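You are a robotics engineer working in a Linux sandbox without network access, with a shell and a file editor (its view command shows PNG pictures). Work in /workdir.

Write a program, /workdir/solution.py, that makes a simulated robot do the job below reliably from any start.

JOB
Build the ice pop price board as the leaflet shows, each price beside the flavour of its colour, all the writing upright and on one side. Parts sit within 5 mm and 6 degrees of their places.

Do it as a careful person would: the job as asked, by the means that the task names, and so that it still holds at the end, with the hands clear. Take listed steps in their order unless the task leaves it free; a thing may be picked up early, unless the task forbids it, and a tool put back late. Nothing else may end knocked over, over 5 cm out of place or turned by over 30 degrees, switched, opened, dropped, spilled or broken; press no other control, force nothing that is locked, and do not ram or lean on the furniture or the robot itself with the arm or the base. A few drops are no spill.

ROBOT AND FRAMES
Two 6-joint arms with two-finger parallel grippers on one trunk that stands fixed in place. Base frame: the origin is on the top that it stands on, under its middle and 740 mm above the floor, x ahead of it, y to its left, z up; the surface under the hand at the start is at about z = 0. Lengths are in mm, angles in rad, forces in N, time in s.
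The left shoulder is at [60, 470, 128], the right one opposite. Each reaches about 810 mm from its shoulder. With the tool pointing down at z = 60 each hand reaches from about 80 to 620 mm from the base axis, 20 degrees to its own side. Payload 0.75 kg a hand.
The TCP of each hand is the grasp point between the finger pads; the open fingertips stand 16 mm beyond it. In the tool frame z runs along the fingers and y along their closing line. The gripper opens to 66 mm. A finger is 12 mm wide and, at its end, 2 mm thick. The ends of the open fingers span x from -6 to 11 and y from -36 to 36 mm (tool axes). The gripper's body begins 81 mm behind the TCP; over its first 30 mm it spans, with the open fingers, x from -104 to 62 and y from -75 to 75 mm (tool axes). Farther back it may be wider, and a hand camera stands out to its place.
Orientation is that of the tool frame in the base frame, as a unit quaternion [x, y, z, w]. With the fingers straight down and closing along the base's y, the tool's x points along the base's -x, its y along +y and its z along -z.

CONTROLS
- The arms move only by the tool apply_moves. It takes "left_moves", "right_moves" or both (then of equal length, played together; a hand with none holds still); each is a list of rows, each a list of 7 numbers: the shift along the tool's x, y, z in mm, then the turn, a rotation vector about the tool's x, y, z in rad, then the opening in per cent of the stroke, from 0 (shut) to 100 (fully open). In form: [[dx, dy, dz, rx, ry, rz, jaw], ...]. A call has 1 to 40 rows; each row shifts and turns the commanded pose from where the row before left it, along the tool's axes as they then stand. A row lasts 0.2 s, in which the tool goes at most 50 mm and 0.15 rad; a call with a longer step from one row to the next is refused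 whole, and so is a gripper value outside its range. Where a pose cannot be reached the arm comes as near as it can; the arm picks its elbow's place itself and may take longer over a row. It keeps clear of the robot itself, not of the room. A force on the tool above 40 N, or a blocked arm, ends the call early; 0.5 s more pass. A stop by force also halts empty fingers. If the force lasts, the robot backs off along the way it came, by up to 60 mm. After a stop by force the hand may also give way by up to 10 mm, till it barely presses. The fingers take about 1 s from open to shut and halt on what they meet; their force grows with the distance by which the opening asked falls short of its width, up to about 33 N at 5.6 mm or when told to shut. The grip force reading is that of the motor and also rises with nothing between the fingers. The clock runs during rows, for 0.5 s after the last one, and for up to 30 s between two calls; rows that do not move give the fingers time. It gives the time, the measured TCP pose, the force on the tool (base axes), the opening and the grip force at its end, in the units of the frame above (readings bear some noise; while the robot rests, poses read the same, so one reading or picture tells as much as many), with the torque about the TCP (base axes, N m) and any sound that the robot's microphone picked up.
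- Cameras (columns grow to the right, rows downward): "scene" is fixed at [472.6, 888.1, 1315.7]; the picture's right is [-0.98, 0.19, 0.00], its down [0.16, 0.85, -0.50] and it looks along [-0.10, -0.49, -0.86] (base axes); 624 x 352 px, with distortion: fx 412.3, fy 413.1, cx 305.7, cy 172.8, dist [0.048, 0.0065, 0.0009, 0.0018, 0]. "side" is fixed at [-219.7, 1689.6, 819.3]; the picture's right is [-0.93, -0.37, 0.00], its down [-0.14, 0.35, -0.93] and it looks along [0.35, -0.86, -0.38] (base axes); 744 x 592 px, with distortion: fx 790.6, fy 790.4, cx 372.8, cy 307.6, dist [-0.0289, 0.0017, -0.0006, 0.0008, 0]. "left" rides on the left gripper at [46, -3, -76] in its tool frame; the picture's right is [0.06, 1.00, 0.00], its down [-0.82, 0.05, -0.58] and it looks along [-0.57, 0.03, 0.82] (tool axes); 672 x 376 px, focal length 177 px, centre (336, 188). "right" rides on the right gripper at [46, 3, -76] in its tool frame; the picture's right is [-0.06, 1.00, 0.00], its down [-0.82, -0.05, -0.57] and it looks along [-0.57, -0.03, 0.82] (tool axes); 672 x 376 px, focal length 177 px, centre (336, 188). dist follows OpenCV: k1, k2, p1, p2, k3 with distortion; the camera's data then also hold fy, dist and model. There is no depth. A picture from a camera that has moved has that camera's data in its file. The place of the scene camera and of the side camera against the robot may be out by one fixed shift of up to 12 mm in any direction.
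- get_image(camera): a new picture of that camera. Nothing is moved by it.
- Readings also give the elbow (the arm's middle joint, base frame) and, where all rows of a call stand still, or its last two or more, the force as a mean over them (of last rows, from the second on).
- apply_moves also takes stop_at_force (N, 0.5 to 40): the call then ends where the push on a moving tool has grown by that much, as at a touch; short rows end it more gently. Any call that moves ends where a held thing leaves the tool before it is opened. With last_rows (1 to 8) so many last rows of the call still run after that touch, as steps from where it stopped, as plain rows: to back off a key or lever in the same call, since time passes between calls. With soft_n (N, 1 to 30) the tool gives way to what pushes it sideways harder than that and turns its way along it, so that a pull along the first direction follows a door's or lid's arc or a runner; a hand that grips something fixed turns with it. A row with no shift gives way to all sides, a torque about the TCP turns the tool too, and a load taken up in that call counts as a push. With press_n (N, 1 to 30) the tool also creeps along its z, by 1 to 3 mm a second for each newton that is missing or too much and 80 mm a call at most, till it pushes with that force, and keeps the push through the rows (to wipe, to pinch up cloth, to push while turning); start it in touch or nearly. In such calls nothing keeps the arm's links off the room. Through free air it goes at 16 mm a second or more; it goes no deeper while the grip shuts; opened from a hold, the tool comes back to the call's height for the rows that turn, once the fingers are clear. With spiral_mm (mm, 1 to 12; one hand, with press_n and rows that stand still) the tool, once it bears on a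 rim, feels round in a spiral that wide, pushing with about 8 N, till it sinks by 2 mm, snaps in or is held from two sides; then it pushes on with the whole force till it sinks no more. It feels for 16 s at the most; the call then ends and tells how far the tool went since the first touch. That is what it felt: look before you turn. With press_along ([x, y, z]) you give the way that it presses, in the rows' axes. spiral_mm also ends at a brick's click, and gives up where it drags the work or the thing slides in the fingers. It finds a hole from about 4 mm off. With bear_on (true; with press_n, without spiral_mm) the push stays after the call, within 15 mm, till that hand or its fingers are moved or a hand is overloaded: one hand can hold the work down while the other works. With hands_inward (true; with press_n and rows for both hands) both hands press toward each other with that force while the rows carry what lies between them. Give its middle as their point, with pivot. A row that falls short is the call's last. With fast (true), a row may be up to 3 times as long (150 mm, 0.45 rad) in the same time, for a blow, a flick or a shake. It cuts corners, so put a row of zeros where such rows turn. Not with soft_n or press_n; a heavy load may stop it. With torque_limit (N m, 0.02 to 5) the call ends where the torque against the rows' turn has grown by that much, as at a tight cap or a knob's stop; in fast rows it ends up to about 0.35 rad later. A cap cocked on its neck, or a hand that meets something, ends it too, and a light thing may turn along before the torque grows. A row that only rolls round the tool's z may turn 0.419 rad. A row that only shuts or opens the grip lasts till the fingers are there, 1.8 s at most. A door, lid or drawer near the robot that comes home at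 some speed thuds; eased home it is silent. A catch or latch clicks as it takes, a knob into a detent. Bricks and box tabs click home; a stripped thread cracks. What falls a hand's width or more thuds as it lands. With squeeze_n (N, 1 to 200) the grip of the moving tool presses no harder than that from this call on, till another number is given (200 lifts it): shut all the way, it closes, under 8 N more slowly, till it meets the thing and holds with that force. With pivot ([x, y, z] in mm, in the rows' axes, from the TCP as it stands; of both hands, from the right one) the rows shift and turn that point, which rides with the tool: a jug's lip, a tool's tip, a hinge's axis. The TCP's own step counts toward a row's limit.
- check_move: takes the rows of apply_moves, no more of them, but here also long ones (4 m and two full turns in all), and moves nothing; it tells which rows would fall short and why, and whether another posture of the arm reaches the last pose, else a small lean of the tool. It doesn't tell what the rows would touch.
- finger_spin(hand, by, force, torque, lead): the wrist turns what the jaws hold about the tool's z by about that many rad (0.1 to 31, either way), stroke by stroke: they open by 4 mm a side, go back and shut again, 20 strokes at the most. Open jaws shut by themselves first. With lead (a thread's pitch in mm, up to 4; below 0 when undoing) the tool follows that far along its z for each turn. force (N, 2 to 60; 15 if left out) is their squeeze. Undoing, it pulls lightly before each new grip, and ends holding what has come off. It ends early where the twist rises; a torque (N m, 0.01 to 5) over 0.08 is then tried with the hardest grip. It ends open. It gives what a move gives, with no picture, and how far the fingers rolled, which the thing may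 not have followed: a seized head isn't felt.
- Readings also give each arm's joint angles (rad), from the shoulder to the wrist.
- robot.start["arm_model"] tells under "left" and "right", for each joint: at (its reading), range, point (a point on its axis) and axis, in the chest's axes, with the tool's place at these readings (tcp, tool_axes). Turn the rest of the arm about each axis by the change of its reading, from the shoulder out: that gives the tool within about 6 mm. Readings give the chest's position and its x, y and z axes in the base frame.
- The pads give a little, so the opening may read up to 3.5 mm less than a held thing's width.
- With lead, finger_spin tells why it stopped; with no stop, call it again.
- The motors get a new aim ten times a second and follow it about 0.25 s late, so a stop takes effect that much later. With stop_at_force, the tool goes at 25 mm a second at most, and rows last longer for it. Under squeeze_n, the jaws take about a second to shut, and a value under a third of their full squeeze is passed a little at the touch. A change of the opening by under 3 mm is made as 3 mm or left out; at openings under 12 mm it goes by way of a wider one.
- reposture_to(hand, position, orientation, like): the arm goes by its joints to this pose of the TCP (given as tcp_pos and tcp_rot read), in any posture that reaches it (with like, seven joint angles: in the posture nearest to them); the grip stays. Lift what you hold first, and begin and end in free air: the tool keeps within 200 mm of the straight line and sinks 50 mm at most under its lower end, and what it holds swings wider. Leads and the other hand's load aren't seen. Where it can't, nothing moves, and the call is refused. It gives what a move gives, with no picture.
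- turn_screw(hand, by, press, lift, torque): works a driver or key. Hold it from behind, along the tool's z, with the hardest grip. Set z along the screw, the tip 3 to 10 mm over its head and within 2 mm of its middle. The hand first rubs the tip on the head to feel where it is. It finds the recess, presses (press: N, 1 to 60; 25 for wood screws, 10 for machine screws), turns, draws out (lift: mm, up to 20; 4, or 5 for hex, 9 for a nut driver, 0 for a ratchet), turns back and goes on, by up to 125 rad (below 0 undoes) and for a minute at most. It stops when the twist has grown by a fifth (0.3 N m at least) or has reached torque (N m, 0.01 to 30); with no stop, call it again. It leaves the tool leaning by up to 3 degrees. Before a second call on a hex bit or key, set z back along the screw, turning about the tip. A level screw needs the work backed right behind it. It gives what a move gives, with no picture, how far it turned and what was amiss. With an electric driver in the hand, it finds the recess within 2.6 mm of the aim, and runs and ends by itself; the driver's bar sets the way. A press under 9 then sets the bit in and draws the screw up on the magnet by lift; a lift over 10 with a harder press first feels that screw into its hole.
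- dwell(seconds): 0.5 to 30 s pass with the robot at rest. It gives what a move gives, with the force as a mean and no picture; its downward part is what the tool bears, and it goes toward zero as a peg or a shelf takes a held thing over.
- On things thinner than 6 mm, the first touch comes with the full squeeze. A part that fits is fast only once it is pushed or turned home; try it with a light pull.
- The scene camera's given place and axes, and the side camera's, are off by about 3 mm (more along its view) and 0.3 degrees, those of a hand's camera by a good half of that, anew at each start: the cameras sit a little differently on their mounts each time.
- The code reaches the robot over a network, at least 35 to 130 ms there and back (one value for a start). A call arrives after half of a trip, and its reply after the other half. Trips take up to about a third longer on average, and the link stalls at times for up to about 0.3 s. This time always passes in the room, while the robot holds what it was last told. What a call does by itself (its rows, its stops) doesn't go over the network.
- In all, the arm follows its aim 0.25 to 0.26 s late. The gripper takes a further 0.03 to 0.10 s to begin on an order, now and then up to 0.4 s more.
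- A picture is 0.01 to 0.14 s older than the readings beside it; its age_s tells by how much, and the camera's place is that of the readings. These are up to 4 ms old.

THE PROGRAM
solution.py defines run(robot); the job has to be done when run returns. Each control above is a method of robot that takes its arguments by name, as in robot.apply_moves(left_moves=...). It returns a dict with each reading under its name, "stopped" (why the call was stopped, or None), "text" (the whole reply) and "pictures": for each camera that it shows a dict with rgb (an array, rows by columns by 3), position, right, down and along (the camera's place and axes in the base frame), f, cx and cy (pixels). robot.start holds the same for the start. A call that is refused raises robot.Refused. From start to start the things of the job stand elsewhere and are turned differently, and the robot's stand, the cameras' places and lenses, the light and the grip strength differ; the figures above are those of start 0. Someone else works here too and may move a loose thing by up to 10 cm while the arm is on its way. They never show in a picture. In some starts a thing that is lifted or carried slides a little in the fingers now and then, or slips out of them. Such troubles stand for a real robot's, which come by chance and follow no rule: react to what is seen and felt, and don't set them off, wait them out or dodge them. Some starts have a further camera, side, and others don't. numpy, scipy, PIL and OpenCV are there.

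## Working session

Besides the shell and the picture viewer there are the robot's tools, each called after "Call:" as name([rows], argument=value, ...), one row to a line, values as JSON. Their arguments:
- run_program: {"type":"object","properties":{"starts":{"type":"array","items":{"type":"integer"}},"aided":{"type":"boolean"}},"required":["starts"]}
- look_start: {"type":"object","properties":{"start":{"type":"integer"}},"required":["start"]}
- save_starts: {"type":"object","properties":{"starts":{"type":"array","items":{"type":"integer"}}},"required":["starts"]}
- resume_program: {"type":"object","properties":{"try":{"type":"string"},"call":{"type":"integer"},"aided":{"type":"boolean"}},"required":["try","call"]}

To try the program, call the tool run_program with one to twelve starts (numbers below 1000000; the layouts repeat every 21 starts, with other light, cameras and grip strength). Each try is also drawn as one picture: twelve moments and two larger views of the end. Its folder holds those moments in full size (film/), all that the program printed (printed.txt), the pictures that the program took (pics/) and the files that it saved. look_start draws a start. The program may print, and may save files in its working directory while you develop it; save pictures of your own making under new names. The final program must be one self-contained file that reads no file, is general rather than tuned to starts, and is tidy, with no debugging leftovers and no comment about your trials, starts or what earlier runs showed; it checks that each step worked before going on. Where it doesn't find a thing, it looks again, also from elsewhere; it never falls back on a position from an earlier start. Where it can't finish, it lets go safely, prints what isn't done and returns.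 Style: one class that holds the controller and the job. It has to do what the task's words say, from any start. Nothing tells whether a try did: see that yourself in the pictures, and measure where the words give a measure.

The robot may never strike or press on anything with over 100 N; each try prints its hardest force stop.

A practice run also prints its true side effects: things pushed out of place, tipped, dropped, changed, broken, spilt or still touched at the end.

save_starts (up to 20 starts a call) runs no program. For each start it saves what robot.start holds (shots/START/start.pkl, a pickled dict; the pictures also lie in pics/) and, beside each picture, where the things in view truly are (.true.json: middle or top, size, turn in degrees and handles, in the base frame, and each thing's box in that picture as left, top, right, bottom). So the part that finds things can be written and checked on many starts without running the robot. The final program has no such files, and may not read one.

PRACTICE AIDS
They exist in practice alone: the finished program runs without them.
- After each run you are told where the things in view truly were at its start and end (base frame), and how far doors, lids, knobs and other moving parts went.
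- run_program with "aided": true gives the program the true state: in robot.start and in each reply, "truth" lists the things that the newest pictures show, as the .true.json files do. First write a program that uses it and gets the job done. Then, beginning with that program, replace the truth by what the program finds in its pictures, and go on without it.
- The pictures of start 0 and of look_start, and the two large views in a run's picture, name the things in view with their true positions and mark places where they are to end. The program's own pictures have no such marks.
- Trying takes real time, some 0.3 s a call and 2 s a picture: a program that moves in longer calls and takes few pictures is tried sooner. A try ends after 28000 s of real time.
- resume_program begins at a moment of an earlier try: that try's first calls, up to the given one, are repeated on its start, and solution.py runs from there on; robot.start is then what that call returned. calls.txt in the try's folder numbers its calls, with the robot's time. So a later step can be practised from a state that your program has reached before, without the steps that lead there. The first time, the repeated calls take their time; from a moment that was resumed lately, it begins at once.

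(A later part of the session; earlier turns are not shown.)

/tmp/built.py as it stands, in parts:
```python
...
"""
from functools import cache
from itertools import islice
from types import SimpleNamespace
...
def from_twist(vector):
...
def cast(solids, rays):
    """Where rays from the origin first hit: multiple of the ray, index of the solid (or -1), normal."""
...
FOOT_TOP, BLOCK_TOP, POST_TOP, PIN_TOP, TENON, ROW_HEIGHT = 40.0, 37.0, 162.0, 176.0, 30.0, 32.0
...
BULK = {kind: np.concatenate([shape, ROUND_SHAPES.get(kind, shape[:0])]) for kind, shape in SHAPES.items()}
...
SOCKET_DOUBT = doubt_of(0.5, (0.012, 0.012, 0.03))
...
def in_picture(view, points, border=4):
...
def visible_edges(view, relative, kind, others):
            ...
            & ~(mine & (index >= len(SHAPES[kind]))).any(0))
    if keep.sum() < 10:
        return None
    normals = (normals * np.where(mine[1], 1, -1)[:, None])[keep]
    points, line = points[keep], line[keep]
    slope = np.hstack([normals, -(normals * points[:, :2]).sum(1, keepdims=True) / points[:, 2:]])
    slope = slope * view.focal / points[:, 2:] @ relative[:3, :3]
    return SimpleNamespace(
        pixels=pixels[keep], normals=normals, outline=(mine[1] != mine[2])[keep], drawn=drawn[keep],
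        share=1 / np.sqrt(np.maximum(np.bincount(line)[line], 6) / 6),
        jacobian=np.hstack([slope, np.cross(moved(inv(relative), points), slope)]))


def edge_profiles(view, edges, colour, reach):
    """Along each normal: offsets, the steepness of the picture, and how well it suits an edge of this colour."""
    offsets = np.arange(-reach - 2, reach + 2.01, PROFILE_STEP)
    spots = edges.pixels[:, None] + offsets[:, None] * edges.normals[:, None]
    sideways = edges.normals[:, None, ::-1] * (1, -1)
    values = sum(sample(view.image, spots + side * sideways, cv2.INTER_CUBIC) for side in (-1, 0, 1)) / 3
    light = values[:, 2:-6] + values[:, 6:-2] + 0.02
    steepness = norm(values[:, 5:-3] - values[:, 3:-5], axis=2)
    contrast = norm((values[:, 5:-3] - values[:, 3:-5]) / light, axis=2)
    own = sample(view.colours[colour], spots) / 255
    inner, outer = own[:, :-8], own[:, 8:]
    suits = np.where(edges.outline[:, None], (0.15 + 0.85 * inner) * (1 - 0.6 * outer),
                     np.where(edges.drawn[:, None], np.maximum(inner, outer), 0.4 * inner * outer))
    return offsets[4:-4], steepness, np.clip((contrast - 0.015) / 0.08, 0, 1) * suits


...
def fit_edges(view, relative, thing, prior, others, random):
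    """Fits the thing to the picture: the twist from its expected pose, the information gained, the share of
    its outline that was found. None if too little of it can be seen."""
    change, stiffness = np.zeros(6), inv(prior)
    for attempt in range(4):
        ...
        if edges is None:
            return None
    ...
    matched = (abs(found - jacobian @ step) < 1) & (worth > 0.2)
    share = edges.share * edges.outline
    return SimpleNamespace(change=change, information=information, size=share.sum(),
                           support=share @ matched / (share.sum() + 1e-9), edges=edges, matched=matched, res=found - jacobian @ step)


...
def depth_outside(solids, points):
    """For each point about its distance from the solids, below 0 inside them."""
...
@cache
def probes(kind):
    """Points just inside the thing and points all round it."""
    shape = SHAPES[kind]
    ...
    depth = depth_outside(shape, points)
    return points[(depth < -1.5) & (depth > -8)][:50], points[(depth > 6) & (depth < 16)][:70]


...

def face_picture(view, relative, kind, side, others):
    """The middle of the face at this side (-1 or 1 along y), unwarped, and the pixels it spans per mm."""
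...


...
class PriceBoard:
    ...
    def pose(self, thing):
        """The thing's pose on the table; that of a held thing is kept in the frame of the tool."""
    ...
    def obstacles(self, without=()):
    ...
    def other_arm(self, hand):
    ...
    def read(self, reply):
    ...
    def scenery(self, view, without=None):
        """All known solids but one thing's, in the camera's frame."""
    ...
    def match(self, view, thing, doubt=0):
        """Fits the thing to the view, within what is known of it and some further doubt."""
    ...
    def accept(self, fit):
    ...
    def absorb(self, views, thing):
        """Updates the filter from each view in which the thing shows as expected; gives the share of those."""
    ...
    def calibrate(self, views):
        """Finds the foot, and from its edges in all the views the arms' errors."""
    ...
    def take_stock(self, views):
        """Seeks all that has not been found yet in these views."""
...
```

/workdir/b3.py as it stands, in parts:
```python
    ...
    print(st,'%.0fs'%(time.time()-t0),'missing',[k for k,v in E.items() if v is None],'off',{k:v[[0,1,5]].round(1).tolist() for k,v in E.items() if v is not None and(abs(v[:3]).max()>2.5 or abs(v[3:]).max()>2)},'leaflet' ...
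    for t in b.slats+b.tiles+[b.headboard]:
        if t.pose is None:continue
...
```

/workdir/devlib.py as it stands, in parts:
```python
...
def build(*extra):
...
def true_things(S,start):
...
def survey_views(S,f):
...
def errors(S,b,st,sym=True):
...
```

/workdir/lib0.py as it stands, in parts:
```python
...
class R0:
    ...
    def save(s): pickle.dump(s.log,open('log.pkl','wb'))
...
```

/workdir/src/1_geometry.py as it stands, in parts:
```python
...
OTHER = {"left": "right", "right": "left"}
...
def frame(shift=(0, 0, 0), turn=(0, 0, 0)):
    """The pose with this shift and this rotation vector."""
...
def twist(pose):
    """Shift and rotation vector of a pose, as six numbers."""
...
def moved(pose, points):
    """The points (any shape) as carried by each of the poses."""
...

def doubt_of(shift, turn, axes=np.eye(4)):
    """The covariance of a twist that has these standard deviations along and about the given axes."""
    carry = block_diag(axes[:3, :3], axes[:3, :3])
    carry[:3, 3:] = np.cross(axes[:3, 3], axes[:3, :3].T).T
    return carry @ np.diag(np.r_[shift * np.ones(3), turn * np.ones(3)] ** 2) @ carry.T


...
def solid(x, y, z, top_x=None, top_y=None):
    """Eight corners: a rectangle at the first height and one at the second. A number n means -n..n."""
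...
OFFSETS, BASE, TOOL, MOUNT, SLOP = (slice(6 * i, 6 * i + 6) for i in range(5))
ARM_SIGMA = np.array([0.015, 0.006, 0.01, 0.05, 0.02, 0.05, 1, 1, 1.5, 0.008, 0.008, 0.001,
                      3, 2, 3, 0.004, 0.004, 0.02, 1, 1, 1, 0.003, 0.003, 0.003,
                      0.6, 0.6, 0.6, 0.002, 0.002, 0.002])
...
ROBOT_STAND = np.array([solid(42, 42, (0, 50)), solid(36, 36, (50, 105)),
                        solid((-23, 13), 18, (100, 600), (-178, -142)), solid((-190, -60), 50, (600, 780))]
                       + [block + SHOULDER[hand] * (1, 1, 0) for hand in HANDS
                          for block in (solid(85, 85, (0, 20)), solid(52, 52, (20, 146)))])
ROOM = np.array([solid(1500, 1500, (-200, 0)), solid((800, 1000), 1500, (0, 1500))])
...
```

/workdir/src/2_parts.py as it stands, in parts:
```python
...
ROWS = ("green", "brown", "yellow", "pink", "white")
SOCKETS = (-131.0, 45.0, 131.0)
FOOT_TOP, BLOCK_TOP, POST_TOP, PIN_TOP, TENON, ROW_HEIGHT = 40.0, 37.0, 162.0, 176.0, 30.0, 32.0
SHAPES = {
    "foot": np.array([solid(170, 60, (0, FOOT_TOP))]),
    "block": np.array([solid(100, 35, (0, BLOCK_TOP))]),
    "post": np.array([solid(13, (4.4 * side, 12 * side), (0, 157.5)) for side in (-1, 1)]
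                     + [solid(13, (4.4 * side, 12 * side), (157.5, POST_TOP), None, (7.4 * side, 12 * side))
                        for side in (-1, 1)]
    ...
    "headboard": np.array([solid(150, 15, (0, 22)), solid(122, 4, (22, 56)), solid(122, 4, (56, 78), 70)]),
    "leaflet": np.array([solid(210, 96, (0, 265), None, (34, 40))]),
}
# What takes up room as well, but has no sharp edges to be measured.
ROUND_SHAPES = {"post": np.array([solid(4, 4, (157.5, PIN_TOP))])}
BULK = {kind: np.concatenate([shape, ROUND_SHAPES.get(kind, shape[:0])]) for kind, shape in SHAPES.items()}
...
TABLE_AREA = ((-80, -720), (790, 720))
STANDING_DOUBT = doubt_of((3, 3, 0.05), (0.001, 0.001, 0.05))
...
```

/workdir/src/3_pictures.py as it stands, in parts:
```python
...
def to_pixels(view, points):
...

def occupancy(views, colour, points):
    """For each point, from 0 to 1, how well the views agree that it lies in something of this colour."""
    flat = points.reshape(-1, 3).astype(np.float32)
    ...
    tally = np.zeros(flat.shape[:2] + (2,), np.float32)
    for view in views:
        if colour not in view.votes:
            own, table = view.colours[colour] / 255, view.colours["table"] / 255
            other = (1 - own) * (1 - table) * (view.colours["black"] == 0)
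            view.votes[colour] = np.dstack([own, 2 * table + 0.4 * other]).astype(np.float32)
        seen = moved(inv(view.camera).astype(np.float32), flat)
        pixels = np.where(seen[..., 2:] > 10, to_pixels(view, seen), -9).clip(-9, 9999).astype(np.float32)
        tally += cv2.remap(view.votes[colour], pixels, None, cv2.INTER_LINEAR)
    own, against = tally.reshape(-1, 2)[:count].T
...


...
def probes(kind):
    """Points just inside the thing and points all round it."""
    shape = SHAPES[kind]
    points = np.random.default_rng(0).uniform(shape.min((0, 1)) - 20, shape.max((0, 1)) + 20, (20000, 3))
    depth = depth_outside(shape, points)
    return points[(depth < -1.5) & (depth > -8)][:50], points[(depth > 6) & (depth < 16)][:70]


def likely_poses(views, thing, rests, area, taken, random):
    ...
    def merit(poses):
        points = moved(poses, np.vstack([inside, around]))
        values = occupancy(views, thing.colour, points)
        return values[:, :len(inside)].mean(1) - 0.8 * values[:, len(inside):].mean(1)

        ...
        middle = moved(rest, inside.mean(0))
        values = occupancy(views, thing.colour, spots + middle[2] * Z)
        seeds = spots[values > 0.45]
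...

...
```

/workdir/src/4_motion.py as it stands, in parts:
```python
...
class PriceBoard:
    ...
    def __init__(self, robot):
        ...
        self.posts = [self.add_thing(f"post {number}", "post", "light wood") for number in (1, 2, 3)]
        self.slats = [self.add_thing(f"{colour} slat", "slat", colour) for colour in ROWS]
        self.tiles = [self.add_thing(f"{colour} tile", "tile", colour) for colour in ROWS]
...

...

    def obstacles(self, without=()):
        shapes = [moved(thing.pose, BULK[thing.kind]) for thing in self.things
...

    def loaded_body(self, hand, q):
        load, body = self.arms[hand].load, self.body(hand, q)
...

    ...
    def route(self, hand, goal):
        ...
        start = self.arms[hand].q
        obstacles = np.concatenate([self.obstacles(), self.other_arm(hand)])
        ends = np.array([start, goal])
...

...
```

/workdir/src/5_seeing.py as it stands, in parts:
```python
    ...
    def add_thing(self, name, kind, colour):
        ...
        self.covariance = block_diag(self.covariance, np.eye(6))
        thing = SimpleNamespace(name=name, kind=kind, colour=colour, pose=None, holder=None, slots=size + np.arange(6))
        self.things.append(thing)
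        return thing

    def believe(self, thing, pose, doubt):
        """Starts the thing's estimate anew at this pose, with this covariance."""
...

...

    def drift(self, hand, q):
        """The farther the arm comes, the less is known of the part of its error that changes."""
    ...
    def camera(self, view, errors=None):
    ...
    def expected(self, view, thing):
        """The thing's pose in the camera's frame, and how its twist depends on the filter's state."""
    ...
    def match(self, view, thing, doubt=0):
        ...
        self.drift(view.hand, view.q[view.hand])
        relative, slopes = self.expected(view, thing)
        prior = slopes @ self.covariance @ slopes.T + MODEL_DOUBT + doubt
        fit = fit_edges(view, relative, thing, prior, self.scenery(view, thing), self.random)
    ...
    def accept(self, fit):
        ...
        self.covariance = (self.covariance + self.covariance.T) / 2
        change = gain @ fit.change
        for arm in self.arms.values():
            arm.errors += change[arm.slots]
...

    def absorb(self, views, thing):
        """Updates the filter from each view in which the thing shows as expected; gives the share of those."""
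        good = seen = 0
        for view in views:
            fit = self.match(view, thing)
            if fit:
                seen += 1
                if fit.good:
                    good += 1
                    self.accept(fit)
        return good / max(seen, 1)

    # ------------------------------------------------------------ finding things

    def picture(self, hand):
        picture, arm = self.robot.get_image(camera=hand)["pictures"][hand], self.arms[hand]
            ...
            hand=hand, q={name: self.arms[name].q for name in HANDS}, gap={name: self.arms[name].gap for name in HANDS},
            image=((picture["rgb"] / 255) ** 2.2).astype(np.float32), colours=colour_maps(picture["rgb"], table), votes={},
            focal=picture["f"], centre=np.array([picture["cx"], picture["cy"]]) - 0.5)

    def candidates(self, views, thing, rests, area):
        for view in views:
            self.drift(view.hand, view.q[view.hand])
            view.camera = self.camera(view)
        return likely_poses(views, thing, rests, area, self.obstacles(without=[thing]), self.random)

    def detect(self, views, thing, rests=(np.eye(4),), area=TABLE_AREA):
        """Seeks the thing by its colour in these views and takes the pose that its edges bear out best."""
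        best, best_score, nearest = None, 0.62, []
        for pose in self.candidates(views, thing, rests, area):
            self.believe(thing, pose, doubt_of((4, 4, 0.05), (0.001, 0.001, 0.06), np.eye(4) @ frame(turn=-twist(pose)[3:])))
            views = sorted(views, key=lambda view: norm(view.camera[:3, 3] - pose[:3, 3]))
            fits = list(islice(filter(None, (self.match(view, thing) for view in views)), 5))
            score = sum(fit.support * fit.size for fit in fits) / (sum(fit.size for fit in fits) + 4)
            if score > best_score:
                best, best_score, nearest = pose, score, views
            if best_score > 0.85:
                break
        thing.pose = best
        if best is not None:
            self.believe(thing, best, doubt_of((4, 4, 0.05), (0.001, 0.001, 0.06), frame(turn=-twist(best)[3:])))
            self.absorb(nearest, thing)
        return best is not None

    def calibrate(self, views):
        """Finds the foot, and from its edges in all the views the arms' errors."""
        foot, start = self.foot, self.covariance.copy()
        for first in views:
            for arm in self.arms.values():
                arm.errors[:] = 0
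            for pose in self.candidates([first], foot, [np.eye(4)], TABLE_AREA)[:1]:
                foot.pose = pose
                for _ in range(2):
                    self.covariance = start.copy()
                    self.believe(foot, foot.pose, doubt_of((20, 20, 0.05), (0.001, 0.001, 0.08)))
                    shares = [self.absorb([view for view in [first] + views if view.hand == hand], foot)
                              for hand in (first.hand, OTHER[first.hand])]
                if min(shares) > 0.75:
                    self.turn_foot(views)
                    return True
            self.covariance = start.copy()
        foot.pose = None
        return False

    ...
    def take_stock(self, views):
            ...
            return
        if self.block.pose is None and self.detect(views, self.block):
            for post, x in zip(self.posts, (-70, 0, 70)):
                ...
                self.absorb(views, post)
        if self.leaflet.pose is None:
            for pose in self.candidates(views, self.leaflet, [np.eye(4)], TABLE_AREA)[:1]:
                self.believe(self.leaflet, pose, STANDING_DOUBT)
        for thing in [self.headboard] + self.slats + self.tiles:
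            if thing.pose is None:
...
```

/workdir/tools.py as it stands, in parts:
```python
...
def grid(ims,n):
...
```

View /workdir/v/g.png

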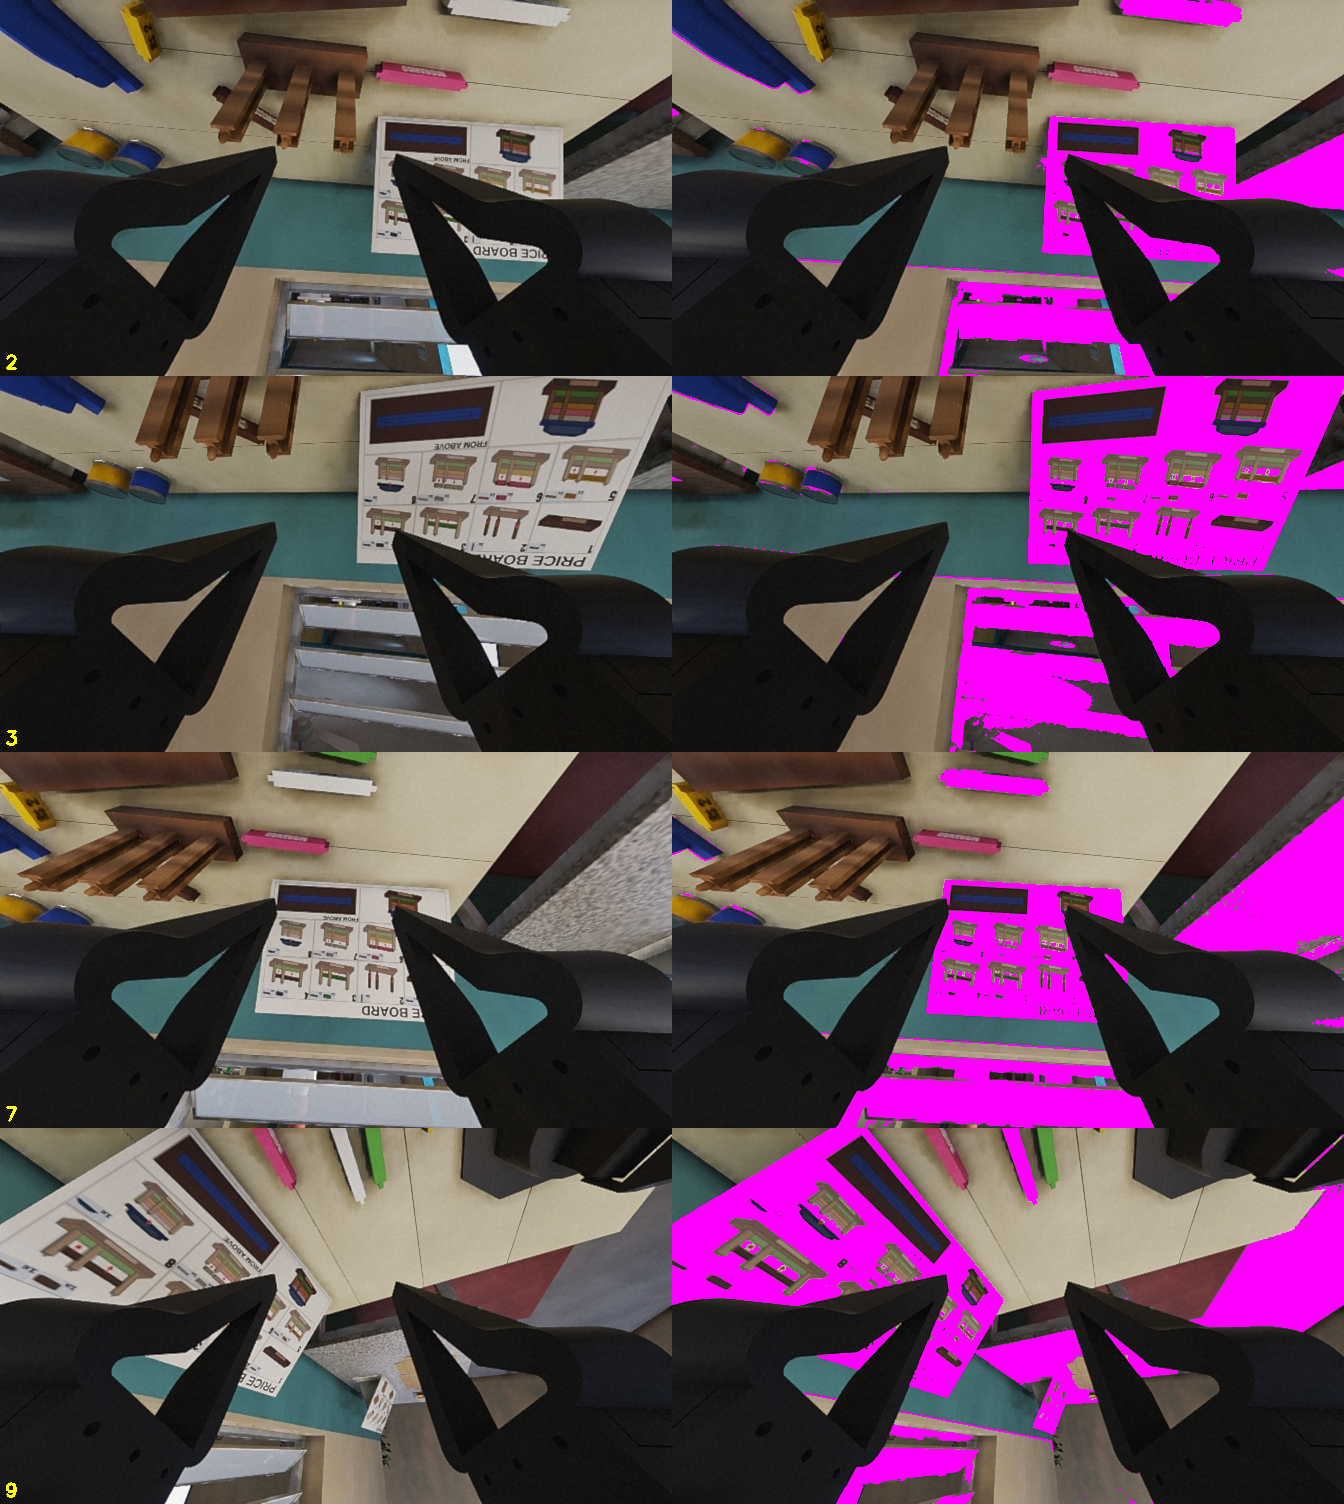

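```bash
cd /workdir && rm -f cal.pkl fits.pkl fits2.pkl colours.npy && python - <<'E'
import re
def sub(f,a,b):
    s=open(f).read();assert s.count(a)==1,(f,a,s.count(a));open(f,'w').write(s.replace(a,b))
sub('src/1_geometry.py','''def doubt_of(shift, turn, axes=np.eye(4)):
    """The covariance of a twist that has these standard deviations along and about the given axes."""
    carry = block_diag(axes[:3, :3], axes[:3, :3])
    carry[:3, 3:] = np.cross(axes[:3, 3], axes[:3, :3].T).T
    return carry @ np.diag(np.r_[shift * np.ones(3), turn * np.ones(3)] ** 2) @ carry.T
''','''def adjoint(axes):
    """The matrix that takes a twist along these axes into the frame in which they are given."""
    carry = block_diag(axes[:3, :3], axes[:3, :3])
    carry[:3, 3:] = np.cross(axes[:3, 3], axes[:3, :3].T).T
    return carry


def doubt_of(shift, turn, axes=np.eye(4)):
    """The covariance of a twist that has these standard deviations along and about the given axes."""
    return adjoint(axes) @ np.diag(np.r_[shift * np.ones(3), turn * np.ones(3)] ** 2) @ adjoint(axes).T


def table_axes(pose):
    """The base frame's axes in the frame of a thing at this pose."""
    return frame(turn=-twist(pose)[3:])
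''')
sub('src/2_parts.py','''np.array([solid(210, 96, (0, 265), None, (34, 40))])''','''np.array([solid(210, (-96, -94), (0, 265), None, (38, 40))])''')
sub('src/2_parts.py','''ROUND_SHAPES = {"post": np.array([solid(4, 4, (157.5, PIN_TOP))])}''','''ROUND_SHAPES = {"post": np.array([solid(4, 4, (157.5, PIN_TOP))]),
                "leaflet": np.array([solid(170, (-92, 96), (0, 200), None, (8, 12))])}''')
sub('src/3_pictures.py','''        if colour not in view.votes:
            own, table = view.colours[colour] / 255, view.colours["table"] / 255
            other = (1 - own) * (1 - table) * (view.colours["black"] == 0)
            view.votes[colour] = np.dstack([own, 2 * table + 0.4 * other]).astype(np.float32)
''','')
sub('src/3_pictures.py','view.votes[colour], pixels','view.votes, pixels')
sub('src/3_pictures.py','''def occupancy(views, colour, points):
    """For each point, from 0 to 1, how well the views agree that it lies in something of this colour."""''','''def votes(view, colour, known):
    """For each pixel, what speaks for and against a thing of this colour on its ray. Where the known solids
    (in the camera's frame) show, nothing does."""
    free = np.ones(view.image.shape[:2], np.uint8)
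    for corners in known[(known[..., 2] > 5).all(1)]:
        cv2.fillConvexPoly(free, cv2.convexHull(np.rint(to_pixels(view, corners)).astype(np.int32)), 0)
    own, table = view.colours[colour] / 255, view.colours["table"] / 255
    other = (1 - own) * (1 - table) * (view.colours["black"] == 0)
    free = cv2.erode(free, None)
    return np.dstack([own * free, 2 * table + 0.4 * other * free]).astype(np.float32)


def occupancy(views, points):
    """For each point, from 0 to 1, how well the views' votes agree that it lies in the sought thing."""''')
sub('src/3_pictures.py','''    shape = SHAPES[kind]
    points = np.random''','''    shape = SHAPES[kind]
    if kind == "leaflet":
        corners, middle = shape[0, (0, 1, 5, 4, 0), :], shape[0].mean(0)
        rim = np.linspace(corners[:-1], corners[1:], 12, endpoint=False).reshape(-1, 3) - middle
        return middle + 0.95 * rim, np.maximum(middle + 1.08 * rim, (-999, -999, 0))
    points = np.random''')
sub('src/3_pictures.py','occupancy(views, thing.colour, points)','occupancy(views, points)')
sub('src/3_pictures.py','occupancy(views, thing.colour, spots + middle[2] * Z)','occupancy(views, spots + middle[2] * Z)')
sub('src/5_seeing.py',' votes={},\n','\n')
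sub('src/5_seeing.py','''        for view in views:
            self.drift(view.hand, view.q[view.hand])
            view.camera = self.camera(view)
''','''        known = self.obstacles(without=[thing])[len(ROOM) + len(ROBOT_STAND) + len(self.unknown):]
        for view in views:
            self.drift(view.hand, view.q[view.hand])
            view.camera = self.camera(view)
            view.votes = votes(view, thing.colour, moved(inv(view.camera), known))
''')
sub('src/5_seeing.py','np.eye(4) @ frame(turn=-twist(pose)[3:])','table_axes(pose)')
sub('src/5_seeing.py','frame(turn=-twist(best)[3:])','table_axes(best)')
sub('src/5_seeing.py','''        change = gain @ fit.change
        for arm''','''        self.correct(gain @ fit.change)

    def correct(self, change):
        for arm''')
sub('src/5_seeing.py','''                for _ in range(2):
                    self.covariance = start.copy()
''','''                for _ in range(3):
                    self.covariance = start.copy()
                    pull = np.concatenate([-arm.errors / ARM_SIGMA ** 2 * (np.arange(30) < SLOP.start) for arm in self.arms.values()])
''')
sub('src/5_seeing.py','''                              for hand in (first.hand, OTHER[first.hand])]
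''','''                              for hand in (first.hand, OTHER[first.hand])]
                    self.correct(self.covariance[:, :len(pull)] @ pull)
''')
sub('src/5_seeing.py','''            for pose in self.candidates(views, self.leaflet, [np.eye(4)], TABLE_AREA)[:1]:
                self.believe(self.leaflet, pose, STANDING_DOUBT)
''','''            self.detect(views, self.leaflet, area=((400, -700), (720, 700)))
''')
E
sed -i 's/^    for t in b.slats+b.tiles+\[b.headboard\]:/    for t in []:/' b3.py; sed -i '/^pickle.dump(faces/,$d' b3.py
(python b3.py 0 2 3 5 6 7 > /tmp/a.txt 2>&1 &  OMP_NUM_THREADS=1 python b3.py 9 10 11 12 16 19 > /tmp/b.txt 2>&1; wait); cut -c1-420 /tmp/a.txt /tmp/b.txt | sed 's/off {\(.\{150\}\).*} leaflet/off {\1...} leaflet/'
```

```text
0 43s missing [] off {'post block': [4.4, 0.8, -0.3], 'post 1': [5.7, 0.8, -0.5], 'post 2': [5.0, 1.5, -0.7], 'post 3': [4.3, 2.3, -0.4], 'green slat': [-3.0, 1.3, -1.1], 'brown slat': [-9.2, -5.4, -0.8], 'pink slat': [-1.7, -5.1, -0.6], 'white slat': [8.3, 3.9, -0.3], 'green tile': [-3.4, -0.6, -0.7], 'brown tile': [2.7, -4.5, -1.5], 'yellow tile': [-5.0, -0.1, -0.9], 'pink tile': [3.8, 0.5, -2.4], 'white tile': [4.
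2 24s missing [] off {'green tile': [-2.7, 1.6, -0.2], 'brown tile': [-3.9, -0.7, 0.6], 'yellow tile': [3.5, 1.1, 0.2], 'white tile': [-0.8, 3.0, 0.6], 'headboard': [4.4, -...} leaflet [693.69 372.22  -1.67]
3 23s missing ['white tile'] off {'foot': [0.7, 4.5, 0.6], 'post block': [-1.8, -4.1, 0.1], 'post 2': [-2.0, -3.5, -0.0], 'post 3': [-2.1, -3.4, 0.1], 'green slat': [4.1, -7.0, 0.1], '...} leaflet [6
5 22s missing [] off {'foot': [3.3, 3.0, -1.0], 'post block': [4.7, 2.2, -0.4], 'post 1': [5.1, 2.5, -0.4], 'post 2': [4.6, 3.0, -0.4], 'post 3': [4.6, 4.2, -0.7], 'green slat': [1.1, 4.2, -1.1], 'brown slat': [1.3, 7.0, -0.5], 'yellow slat': [0.8, -6.8, -0.4], 'pink slat': [5.3, 5.1, -0.3], 'white slat': [-2.8, 6.4, -1.0], 'green tile': [4.3, -2.2, -0.6], 'pink tile': [-4.1, 4.6, -0.4], 'white tile': [5.0, -1.3, -0.
6 21s missing [] off {'foot': [3.7, 3.4, -0.5], 'post block': [5.0, 2.9, -0.3], 'post 1': [5.7, 2.8, 0.2], 'post 2': [5.1, 3.0, -0.2], 'post 3': [5.5, 3.5, -0.2], 'green slat': [3.7, -1.9, 0.0], 'brown slat': [5.4, 4.2, -0.8], 'yellow slat': [-0.2, -5.7, -0.6], 'pink slat': [-5.2, -1.4, -0.5], 'white slat': [-1.9, -6.8, -0.2], 'brown tile': [-0.8, -3.4, -0.8], 'yellow tile': [4.2, 4.1, 0.1], 'pink tile': [-2.5, -6.1,
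7 16s missing [] off {'foot': [-5.7, -1.5, -0.7], 'post 1': [6.4, 4.6, -0.4], 'post 2': [6.2, 5.9, -0.4], 'post 3': [5.5, 6.2, -0.2], 'green slat': [3.4, 6.0, -1.0], 'brown slat': [3.0, 7.6, -0.2], 'yellow slat': [3.8, 0.1, -0.4], 'pink slat': [5.2, 6.5, -0.9], 'white slat': [4.7, 5.7, -0.3], 'green tile': [-9.5, -1.3, 0.1], 'brown tile': [-1.7, 2.7, 8.3], 'yellow tile': [-6.7, -1.9, -1.0], 'pink tile': [-7.8, 2.0, -
10 23s missing [] off {'post block': [-2.7, -2.3, 0.0], 'green slat': [2.4, -2.9, -0.1], 'brown slat': [-2.9, -3.5, 0.3], 'yellow slat': [3.7, -2.2, 0.3], 'pink slat': [6.9,...} leaflet [667.   211.55  -1.58]
11 22s missing [] off {'foot': [-0.1, -7.6, -0.2], 'post block': [17.1, 1.5, 0.1], 'post 1': [7.3, 1.7, 0.3], 'post 2': [15.2, -0.7, 3.2], 'post 3': [14.0, -0.0, 1.1], 'yellow slat': [-2.6, -3.0, -0.3], 'white slat': [163.2, 306.3, -87.5], 'green tile': [0.1, 6.9, -0.2], 'brown tile': [446.7, -377.5, -78.8], 'yellow tile': [-4.2, 6.1, -0.1], 'pink tile': [6.2, -4.6, 0.2], 'white tile': [7.3, -4.2, -3.5], 'headboard':
12 20s missing [] off {'foot': [-0.4, 6.0, 0.2], 'leaflet': [-1.5, -4.9, 0.6], 'post 1': [-0.4, -4.8, -0.4], 'post 2': [-0.6, -5.6, -0.5], 'post 3': [-0.7, -5.8, -0.8], 'green slat': [-2.3, -7.5, -0.1], 'brown slat': [6.8, -1.4, -0.1], 'yellow slat': [-4.8, -6.9, 0.6], 'pink slat': [7.2, -1.9, -0.3], 'white slat': [2.4, -7.4, 0.4], 'green tile': [5.7, -0.8, 0.0], 'brown tile': [-6.5, 1.2, 0.7], 'yellow tile': [1.4, -
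16 22s missing [] off {'foot': [1.0, 4.9, 0.4], 'post block': [1.7, 5.5, 0.8], 'post 1': [2.1, 6.6, 0.7], 'post 2': [1.8, 6.2, 0.8], 'post 3': [1.5, 5.1, 1.0], 'brown slat': [-0.5, 3.2, -0.0], 'pink slat': [0.6, -3.9, 0.7], 'green tile': [-1.0, -7.8, 0.5], 'brown tile': [-1.3, 7.5, 0.0], 'yellow tile': [6.0, 3.7, 1.2], 'pink tile': [4.7, 3.8, 0.6], 'white tile': [-1053.7, -143.4, -48.5], 'headboard': [-1.7, -8.2, 0.7
19 20s missing [] off {'foot': [-0.8, 2.7, 0.4], 'post block': [-2.0, -2.6, -0.2], 'green slat': [-1.4, -3.7, 0.1], 'brown slat': [3.3, 2.3, -0.3], 'yellow slat': [4.3, 2.1,...} leaflet [667.8  364.39  -1.62]
9 20s missing ['white tile'] off {'foot': [1.0, -3.8, -0.6], 'post block': [3.1, -2.7, -0.8], 'post 1': [3.6, -3.3, -1.0], 'post 2': [3.5, -2.4, -1.0], 'post 3': [3.4, -1.0, -0.8], 'br...} leaflet [597.8  476.69  -1.55]
```

```bash
cd /workdir && cat > b5.py <<'E'
from devlib import *
import sys
S=build();ims=[]
for st,name in ((3,'white tile'),(9,'white tile'),(11,'white slat'),(11,'brown tile'),(16,'white tile'),(7,'brown tile')):
    b,views=survey_views(S,f'runs/005_start{st}/log.pkl');b.take_stock(views)
    t=[t for t in b.things if t.name==name][0];P=[P for k,c,P in true_things(S,st) if k==t.kind and c==t.colour][0]
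    got=t.pose;t.pose=None
    c=b.candidates(views,t,[np.eye(4)],S.TABLE_AREA);print(st,name,S.twist(P)[[0,1,5]],'got',None if got is None else S.twist(got)[[0,1,5]],[S.twist(p)[[0,1,5]] for p in c])
    row=[]
    for Q,n in((P,4),(got,2)):
        r=[]
        if Q is not None:
            for v in sorted(views,key=lambda v:S.norm(v.camera[:3,3]-Q[:3,3])):
                p=S.moved(S.inv(v.camera)@Q,np.array([0,0,16.]))
                if S.in_picture(v,p) and S.cast(b.scenery(v),p[None])[0][0]>.9 and len(r)<n:
                    u=S.to_pixels(v,p);o=v.rgb.copy();o[v.colours[t.colour]>0]=(255,0,255)
                    r.append(np.vstack([cv2.resize(cv2.getRectSubPix(i,(100,50),tuple(u)),None,fx=2,fy=2) for i in(v.rgb,o)]))
        row+=r+[np.zeros((200,200,3),np.uint8)]*(n-len(r))
    ims+=row
save('g',grid(ims,6))
E
python b5.py
```

```text
3 white tile [ 101.   -248.      0.09] got None [array([730.09, -25.66,   3.06]), array([710.38, -23.49,   0.27]), array([686.46, 378.95,   0.11]), array([563.9 , 339.19,   1.43]), array([583.55, 362.12,   0.34])]
9 white tile [  -1.   -142.     -1.99] got None [array([ -18.69, -150.34,    1.17]), array([529.21, 273.77,  -3.11]), array([603.31, 301.32,   1.34]), array([501.62, 299.88,   1.7 ]), array([  30.75, -709.79,    0.82])]
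11 white slat [390.   342.    -1.87] got [635.2   96.41   2.89] [array([390.48, 338.92,   1.28]), array([394.34, 352.6 ,   1.27]), array([401.31, 377.7 ,   1.27]), array([631.88,  94.93,   2.89]), array([550.64, 176.94,   1.63])]
11 brown tile [ -10.   -324.      1.41] got [432.7   58.12  -3.1 ] [array([ -18.  , -333.59,    1.43]), array([632.78, 141.38,   1.23]), array([-16.96, 649.12,   2.88]), array([ 309.39, -721.71,    0.14]), array([ 335.64, -721.74,    0.06])]
16 white tile [ 166.   -608.     -2.23] got [701.75 310.61   0.06] [array([717.49, -88.31,   0.39]), array([709.5 , -90.26,   0.37]), array([ 167.57, -628.08,    0.97]), array([704.61, 313.96,   0.05]), array([594.35, 281.65,   1.56])]
7 brown tile [ 71.   -67.     1.31] got [ 67.92 -67.95   1.45] [array([ 68.37, -71.02,   1.33]), array([703.17, 224.59,   1.2 ]), array([  5.75, 695.51,   2.83]), array([-19.8 , 701.9 ,   2.28]), array([ 308.88, -670.45,    0.06])]
```

View /workdir/v/g.png

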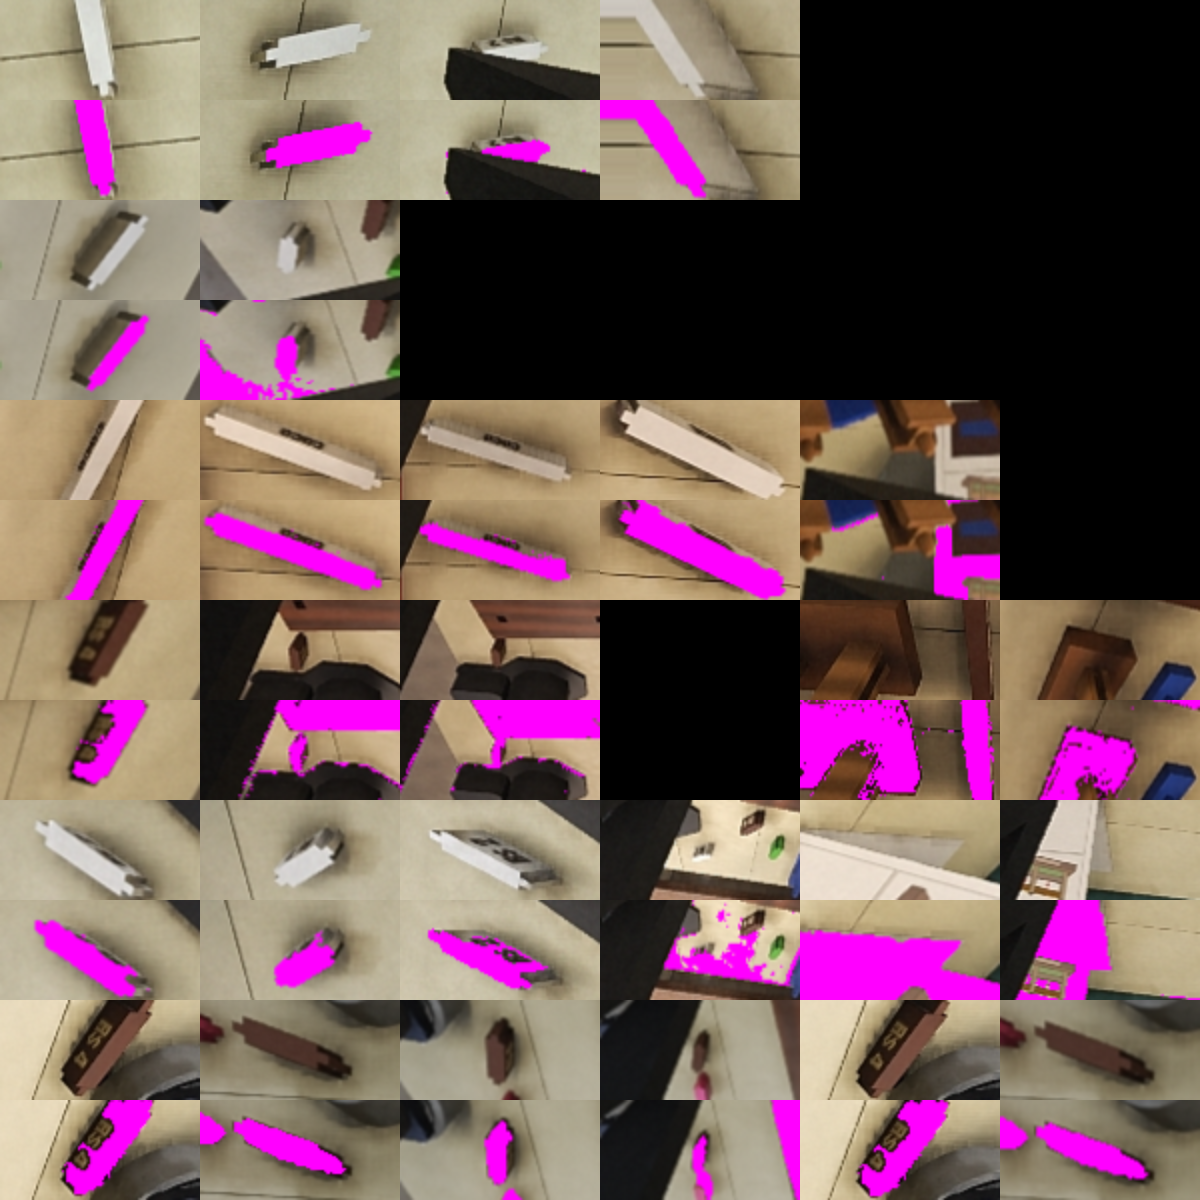

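```bash
cd /workdir && cat > ed.py <<'E'
def sub(f,a,b):
    f='/workdir/src/'+[n for n in __import__('os').listdir('/workdir/src') if n.startswith(str(f)+'_')][0]
    s=open(f).read();assert s.count(a)==1,(f,a,s.count(a));open(f,'w').write(s.replace(a,b))
def between(f,a,z,b):
    f='/workdir/src/'+[n for n in __import__('os').listdir('/workdir/src') if n.startswith(str(f)+'_')][0]
    s=open(f).read();assert s.count(a)==1,(f,a,s.count(a));i=s.index(a);j=s.index(z,i) if z else len(s);open(f,'w').write(s[:i]+b+s[j:])
E
python - <<'E'
from ed import *
sub(2,'solid(170, (-92, 96), (0, 200), None, (8, 12))','solid(205, (-90, 96), (0, 200), 150, (10, 14))')
sub(3,'''drawn=drawn[keep],
''','''drawn=drawn[keep],
        on_top=((facing[1:3] @ view.camera[2, :3] > 0.7) & mine[1:3]).any(0)[keep],
''')
sub(3,'''    suits = np.where(edges.outline[:, None], (0.15 + 0.85 * inner) * (1 - 0.6 * outer),
                     np.where(edges.drawn[:, None], np.maximum(inner, outer), 0.4 * inner * outer))
''','''    one_sided = edges.drawn | (edges.on_top & (colour == "white"))
    suits = np.where(edges.outline[:, None], (0.15 + 0.85 * inner) * (1 - 0.6 * outer),
                     np.where(one_sided[:, None], np.maximum(inner, outer), 0.4 * inner * outer))
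''')
sub(3,'''    share = edges.share * edges.outline
''','''    # The sides of a white thing take the table's tint, so that only its top is sure to show.
    counted = edges.on_top | (edges.outline & matched) if thing.colour == "white" else edges.outline
    share = edges.share * counted
''')
sub(3,'''    return points[(depth < -1.5) & (depth > -8)][:50], points[(depth > 6) & (depth < 16)][:70]''','''    return points[(depth < -1.5) & (depth > -8)][:50], points[(depth > 6) & (depth < 16)][:70]''')
between(3,'@cache\ndef probes','def face_picture','''def probes(thing, rest):
    """Points that should show the thing's colour and points round it that should not, for this resting pose."""
    shape = moved(rest, SHAPES[thing.kind])
    if thing.kind == "leaflet":
        corners, middle = shape[0, (0, 1, 5, 4, 0), :], shape[0].mean(0)
        rim = np.linspace(corners[:-1], corners[1:], 12, endpoint=False).reshape(-1, 3) - middle
        return middle + 0.95 * rim, np.maximum(middle + 1.08 * rim, (-999, -999, 0))
    low, high = shape.min((0, 1)), shape.max((0, 1))
    points = np.random.default_rng(0).uniform(low - (20, 20, 0), high + 20, (20000, 3))
    if thing.colour == "white":
        points[:, 2] = high[2] - 1.6
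    depth = depth_outside(shape, points)
    return points[(depth < -1.5) & (depth > -8)][:50], points[(depth > 6) & (depth < 16)][:70]


def likely_poses(views, thing, rest, area, taken, random):
    """Poses at which the colours suit the thing, each with its merit. It is sought in this resting pose, shifted
    over the area (two corners) and turned about the vertical, but not inside the taken solids."""
    inside, around = probes(thing, rest)
    middle = inside.mean(0)
    points = np.vstack([inside, around]) - middle

    def merit(places):
        values = occupancy(views, moved(from_twist(places), points))
        return values[:, :len(inside)].mean(1) - 0.8 * values[:, len(inside):].mean(1)

    spots = np.mgrid[area[0][0]:area[1][0]:6, area[0][1]:area[1][1]:6, 0:1].reshape(3, -1).T + middle[2] * Z
    spots = spots[occupancy(views, spots) > 0.45]
    if len(spots):
        spots = random.permutation(spots[depth_outside(taken, spots) > 6])[:250]
    if not len(spots):
        return []
    turns = np.arange(0, 2 * np.pi if thing.kind in ("leaflet", "post") else np.pi, 0.16)
    places = np.hstack([np.repeat(spots, len(turns), 0), np.outer(np.tile(turns, len(spots)), Z)])
    scores, found = merit(places), []
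    while len(found) < 6 and scores.max() > 0.15:
        place = places[scores.argmax()]
        scores[norm(places[:, :3] - place[:3], axis=1) < 30] = 0
        for size in (1, 1, 0.6, 0.3, 0.15):
            guesses = place + random.normal(size=(200, 6)) * size * (10, 10, 0, 0, 0, 0.1)
            merits = merit(guesses)
            place = guesses[np.argsort(-merits)[:10]].mean(0)
        free = depth_outside(taken, moved(from_twist(place), inside - middle)) > -2
        found.append((merits.max() * (free.mean() > 0.8), from_twist(place) @ frame(-middle) @ rest))
    return [entry for entry in found if entry[0] > 0.3]


''')
sub(1,'from functools import cache\n','')
sub(5,'''        return likely_poses(views, thing, rests, area, self.obstacles(without=[thing]), self.random)
''','''        found = [entry for rest in rests for entry in likely_poses(views, thing, rest, area, self.obstacles([thing]), self.random)]
        return [pose for _, pose in sorted(found, key=lambda entry: -entry[0])]
''')
sub(5,'''        relative, slopes = self.expected(view, thing)
''','''        view.camera = self.camera(view)
        relative, slopes = self.expected(view, thing)
''')
sub(5,'for fit in fits) + 4)','for fit in fits) + 10)')
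s=open('src/5_seeing.py').read().replace('doubt_of((4, 4, 0.05), (0.001, 0.001, 0.06)','doubt_of((6, 6, 0.05), (0.001, 0.001, 0.08)');open('src/5_seeing.py','w').write(s)
E
cat > b3.py <<'E'
from devlib import *
import time,sys
S=build()
for f in sorted(glob.glob('runs/005_*/log.pkl')):
    st=int(f.split('start')[1].split('/')[0])
    if sys.argv[1:] and str(st) not in sys.argv[1:]:continue
    b,views=survey_views(S,f);t0=time.time();b.take_stock(views)
    F=[P for k,c,P in true_things(S,st) if k=='foot'][0];A=F@S.inv(b.foot.pose);e=S.twist(S.inv(F)@b.foot.pose)
    for t in b.things:
        if t.pose is not None:t.pose=A@t.pose
    E=errors(S,b,st)
    print(st,'%.0fs'%(time.time()-t0),e[[0,1]].round(1),'missing',[k for k,v in E.items() if v is None],'off',{k:v[[0,1,5]].round(1).tolist() for k,v in E.items() if v is not None and(abs(v[:3]).max()>8 or abs(v[3:]).max()>3)})
E
export OMP_NUM_THREADS=1 OPENBLAS_NUM_THREADS=1; (python b3.py 0 2 3 5 6 7 > /tmp/a.txt 2>&1 & python b3.py 9 10 11 12 16 19 > /tmp/b.txt 2>&1; wait); cut -c1-300 /tmp/a.txt /tmp/b.txt
```

```text
0 24s [0.5 3.2] missing [] off {}
2 21s [0.8 0.8] missing [] off {}
3 20s [-0.2  4. ] missing [] off {}
5 20s [5.6 2.8] missing [] off {'post block': [17.5, -0.3, 0.8], 'post 1': [14.2, 4.9, -0.2], 'post 2': [17.7, -2.2, 0.7], 'post 3': [15.2, -1.6, -0.2]}
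6 20s [4.  3.7] missing [] off {}
7 21s [-5.5 -1.6] missing ['pink tile'] off {'brown tile': [-1.2, 0.7, 3.9]}
10 22s [-0.8 -2.1] missing [] off {}
11 21s [-1.5 -3.1] missing ['brown tile'] off {}
12 21s [-0.3  5.8] missing [] off {}
16 19s [1.2 5.1] missing ['pink tile'] off {}
19 20s [-0.9  2.2] missing [] off {}
9 21s [ 1.1 -3.8] missing [] off {}
```

```bash
cd /workdir && python - <<'E'
from ed import *
# riders
sub(5,'''        thing = SimpleNamespace(name=name, kind=kind, colour=colour, pose=None, holder=None, slots=size + np.arange(6))
''','''        thing = SimpleNamespace(name=name, kind=kind, colour=colour, slots=size + np.arange(6), pose=None, last_pose=None,
                                holder=None, base=None, seat=None, misses=0, faces={}, writing=None, oriented=False)
''')
between(5,'    def believe(self','    def drift(','''    def riders(self, thing):
        return [other for other in self.things if other.base is thing]

    def believe(self, thing, pose, doubt):
        """Starts the estimate of the thing, and of what stands in it, anew at this pose and with this covariance."""
        for rider in self.riders(thing):
            self.believe(rider, pose @ rider.seat, SOCKET_DOUBT)
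        thing.pose, thing.misses = pose, 0
        self.covariance[thing.slots] = self.covariance[:, thing.slots] = 0
        self.loosen(thing, doubt)

    def loosen(self, thing, doubt):
        """Allows for a move of the thing, along with what stands in it."""
        group = [thing] + self.riders(thing)
        slots = np.concatenate([member.slots for member in group])
        carry = np.vstack([adjoint(inv(member.pose) @ thing.pose) for member in group])
        self.covariance[np.ix_(slots, slots)] += carry @ doubt @ carry.T

    def forget(self, thing):
        for member in [thing] + self.riders(thing):
            if member.pose is not None:
                member.last_pose = self.pose(member)
            member.pose = member.holder = None

''')
between(5,'    def absorb(self','    # ------------------------------------------------------------ finding','''    def absorb(self, views, thing):
        """Updates the filter from each view in which the thing, or what stands in it, shows as expected; gives the
        share of those."""
        good = seen = 0
        for view in views:
            for member in self.riders(thing) + [thing]:
                fit = self.match(view, member)
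                if fit:
                    seen += 1
                    if fit.good:
                        good += 1
                        self.accept(fit)
        return good / max(seen, 1)

''')
between(5,'    def candidates(self','    def calibrate(','''    def candidates(self, views, thing, rests, area):
        """Poses at which the colours in these views suit a thing whose place isn't known, best first."""
        for view in views:
            self.drift(view.hand, view.q[view.hand])
            view.camera = self.camera(view)
            view.votes = votes(view, thing.colour, moved(inv(view.camera), self.solids()))
        found = [entry for rest in rests for entry in likely_poses(views, thing, rest, area, self.obstacles(), self.random)]
        return [pose for _, pose in sorted(found, key=lambda entry: -entry[0])]

    def detect(self, views, thing, rests=(np.eye(4),), area=TABLE_AREA):
        """Seeks the thing by its colour in these views and takes the pose that its edges bear out best."""
        def suppose(pose):
            self.believe(thing, pose, doubt_of((7, 7, 0.05), (0.001, 0.001, 0.08), table_axes(pose)))
            return sorted(views, key=lambda view: norm(view.camera[:3, 3] - pose[:3, 3]))

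        best, best_score = None, 0.58
        for pose in self.candidates(views, thing, rests, area):
            fits = list(islice(filter(None, (self.match(view, thing) for view in suppose(pose))), 5))
            score = sum(fit.support * fit.size for fit in fits) / (sum(fit.size for fit in fits) + 10)
            if score > best_score:
                best, best_score = pose, score
            if best_score > 0.85:
                break
        if best is not None and self.absorb(suppose(best), thing) > 0.4:
            return True
        for member in [thing] + self.riders(thing):
            member.pose = None
        return False

''')
sub(5,'''            for pose in self.candidates([first]''','''            foot.pose = None
            for pose in self.candidates([first]''')
between(5,'        if self.block.pose is None and','        if self.leaflet.pose','''        if self.block.pose is None:
            self.detect(views, self.block)
''')
sub(4,'''        self.slats = [''','''        for post, x in zip(self.posts, BLOCK_SOCKETS):
            post.base, post.seat = self.block, frame((x, 0, BLOCK_TOP))
        self.slats = [''')
between(4,'    def obstacles(self','    def loaded_body','''    def solids(self, without=()):
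        """The solids of all things that are known to stand on the table."""
        shapes = [moved(thing.pose, BULK[thing.kind]) for thing in self.things
                  if thing.pose is not None and not thing.holder and not any(thing is other for other in without)]
        return np.concatenate([ROOM[:0]] + shapes)

    def obstacles(self, without=()):
        return np.concatenate([ROOM, ROBOT_STAND, self.solids(without)])

''')
sub(4,'np.concatenate([self.obstacles(), self.other_arm(hand)])','np.concatenate([self.obstacles(), self.unknown, self.other_arm(hand)])')
sub(2,'SOCKETS = (-131.0, 45.0, 131.0)','SOCKETS, BLOCK_SOCKETS = (-131.0, 45.0, 131.0), (-70.0, 0.0, 70.0)')
E
export OMP_NUM_THREADS=1 OPENBLAS_NUM_THREADS=1; (python b3.py 0 2 3 5 6 7 > /tmp/a.txt 2>&1 & python b3.py 9 10 11 12 16 19 > /tmp/b.txt 2>&1; wait); cut -c1-300 /tmp/a.txt /tmp/b.txt; cat runs/005_start0/printed.txt | tail -5; grep -n "left the tool" -r runs/004_start1/*.txt | head -3 | cut -c1-300
```

```text
0 24s [0.5 3.6] missing [] off {}
2 20s [1.  0.7] missing ['brown slat'] off {'white tile': [-443.4, -48.3, -78.1]}
3 19s [-0.3  3.2] missing [] off {}
5 19s [3.9 4. ] missing [] off {}
6 19s [4.  3.5] missing [] off {}
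7 19s [-5.8 -1.7] missing ['pink tile'] off {}
10 23s [-0.  -1.6] missing [] off {}
11 19s [-0.7 -3.2] missing ['brown tile'] off {}
12 20s [0.4 5.1] missing [] off {}
16 19s [1.3 5.4] missing [] off {'white tile': [2.1, 1.8, 4.0]}
19 19s [-1.   2.2] missing [] off {}
9 20s [ 1.5 -3.4] missing [] off {}
runs/004_start1/log.txt:253:move right t=151.10 wall 4.68 stopped stopped in row 13 (right hand): the held thing left the tool; the commanded pose is now the measured one pics []
```

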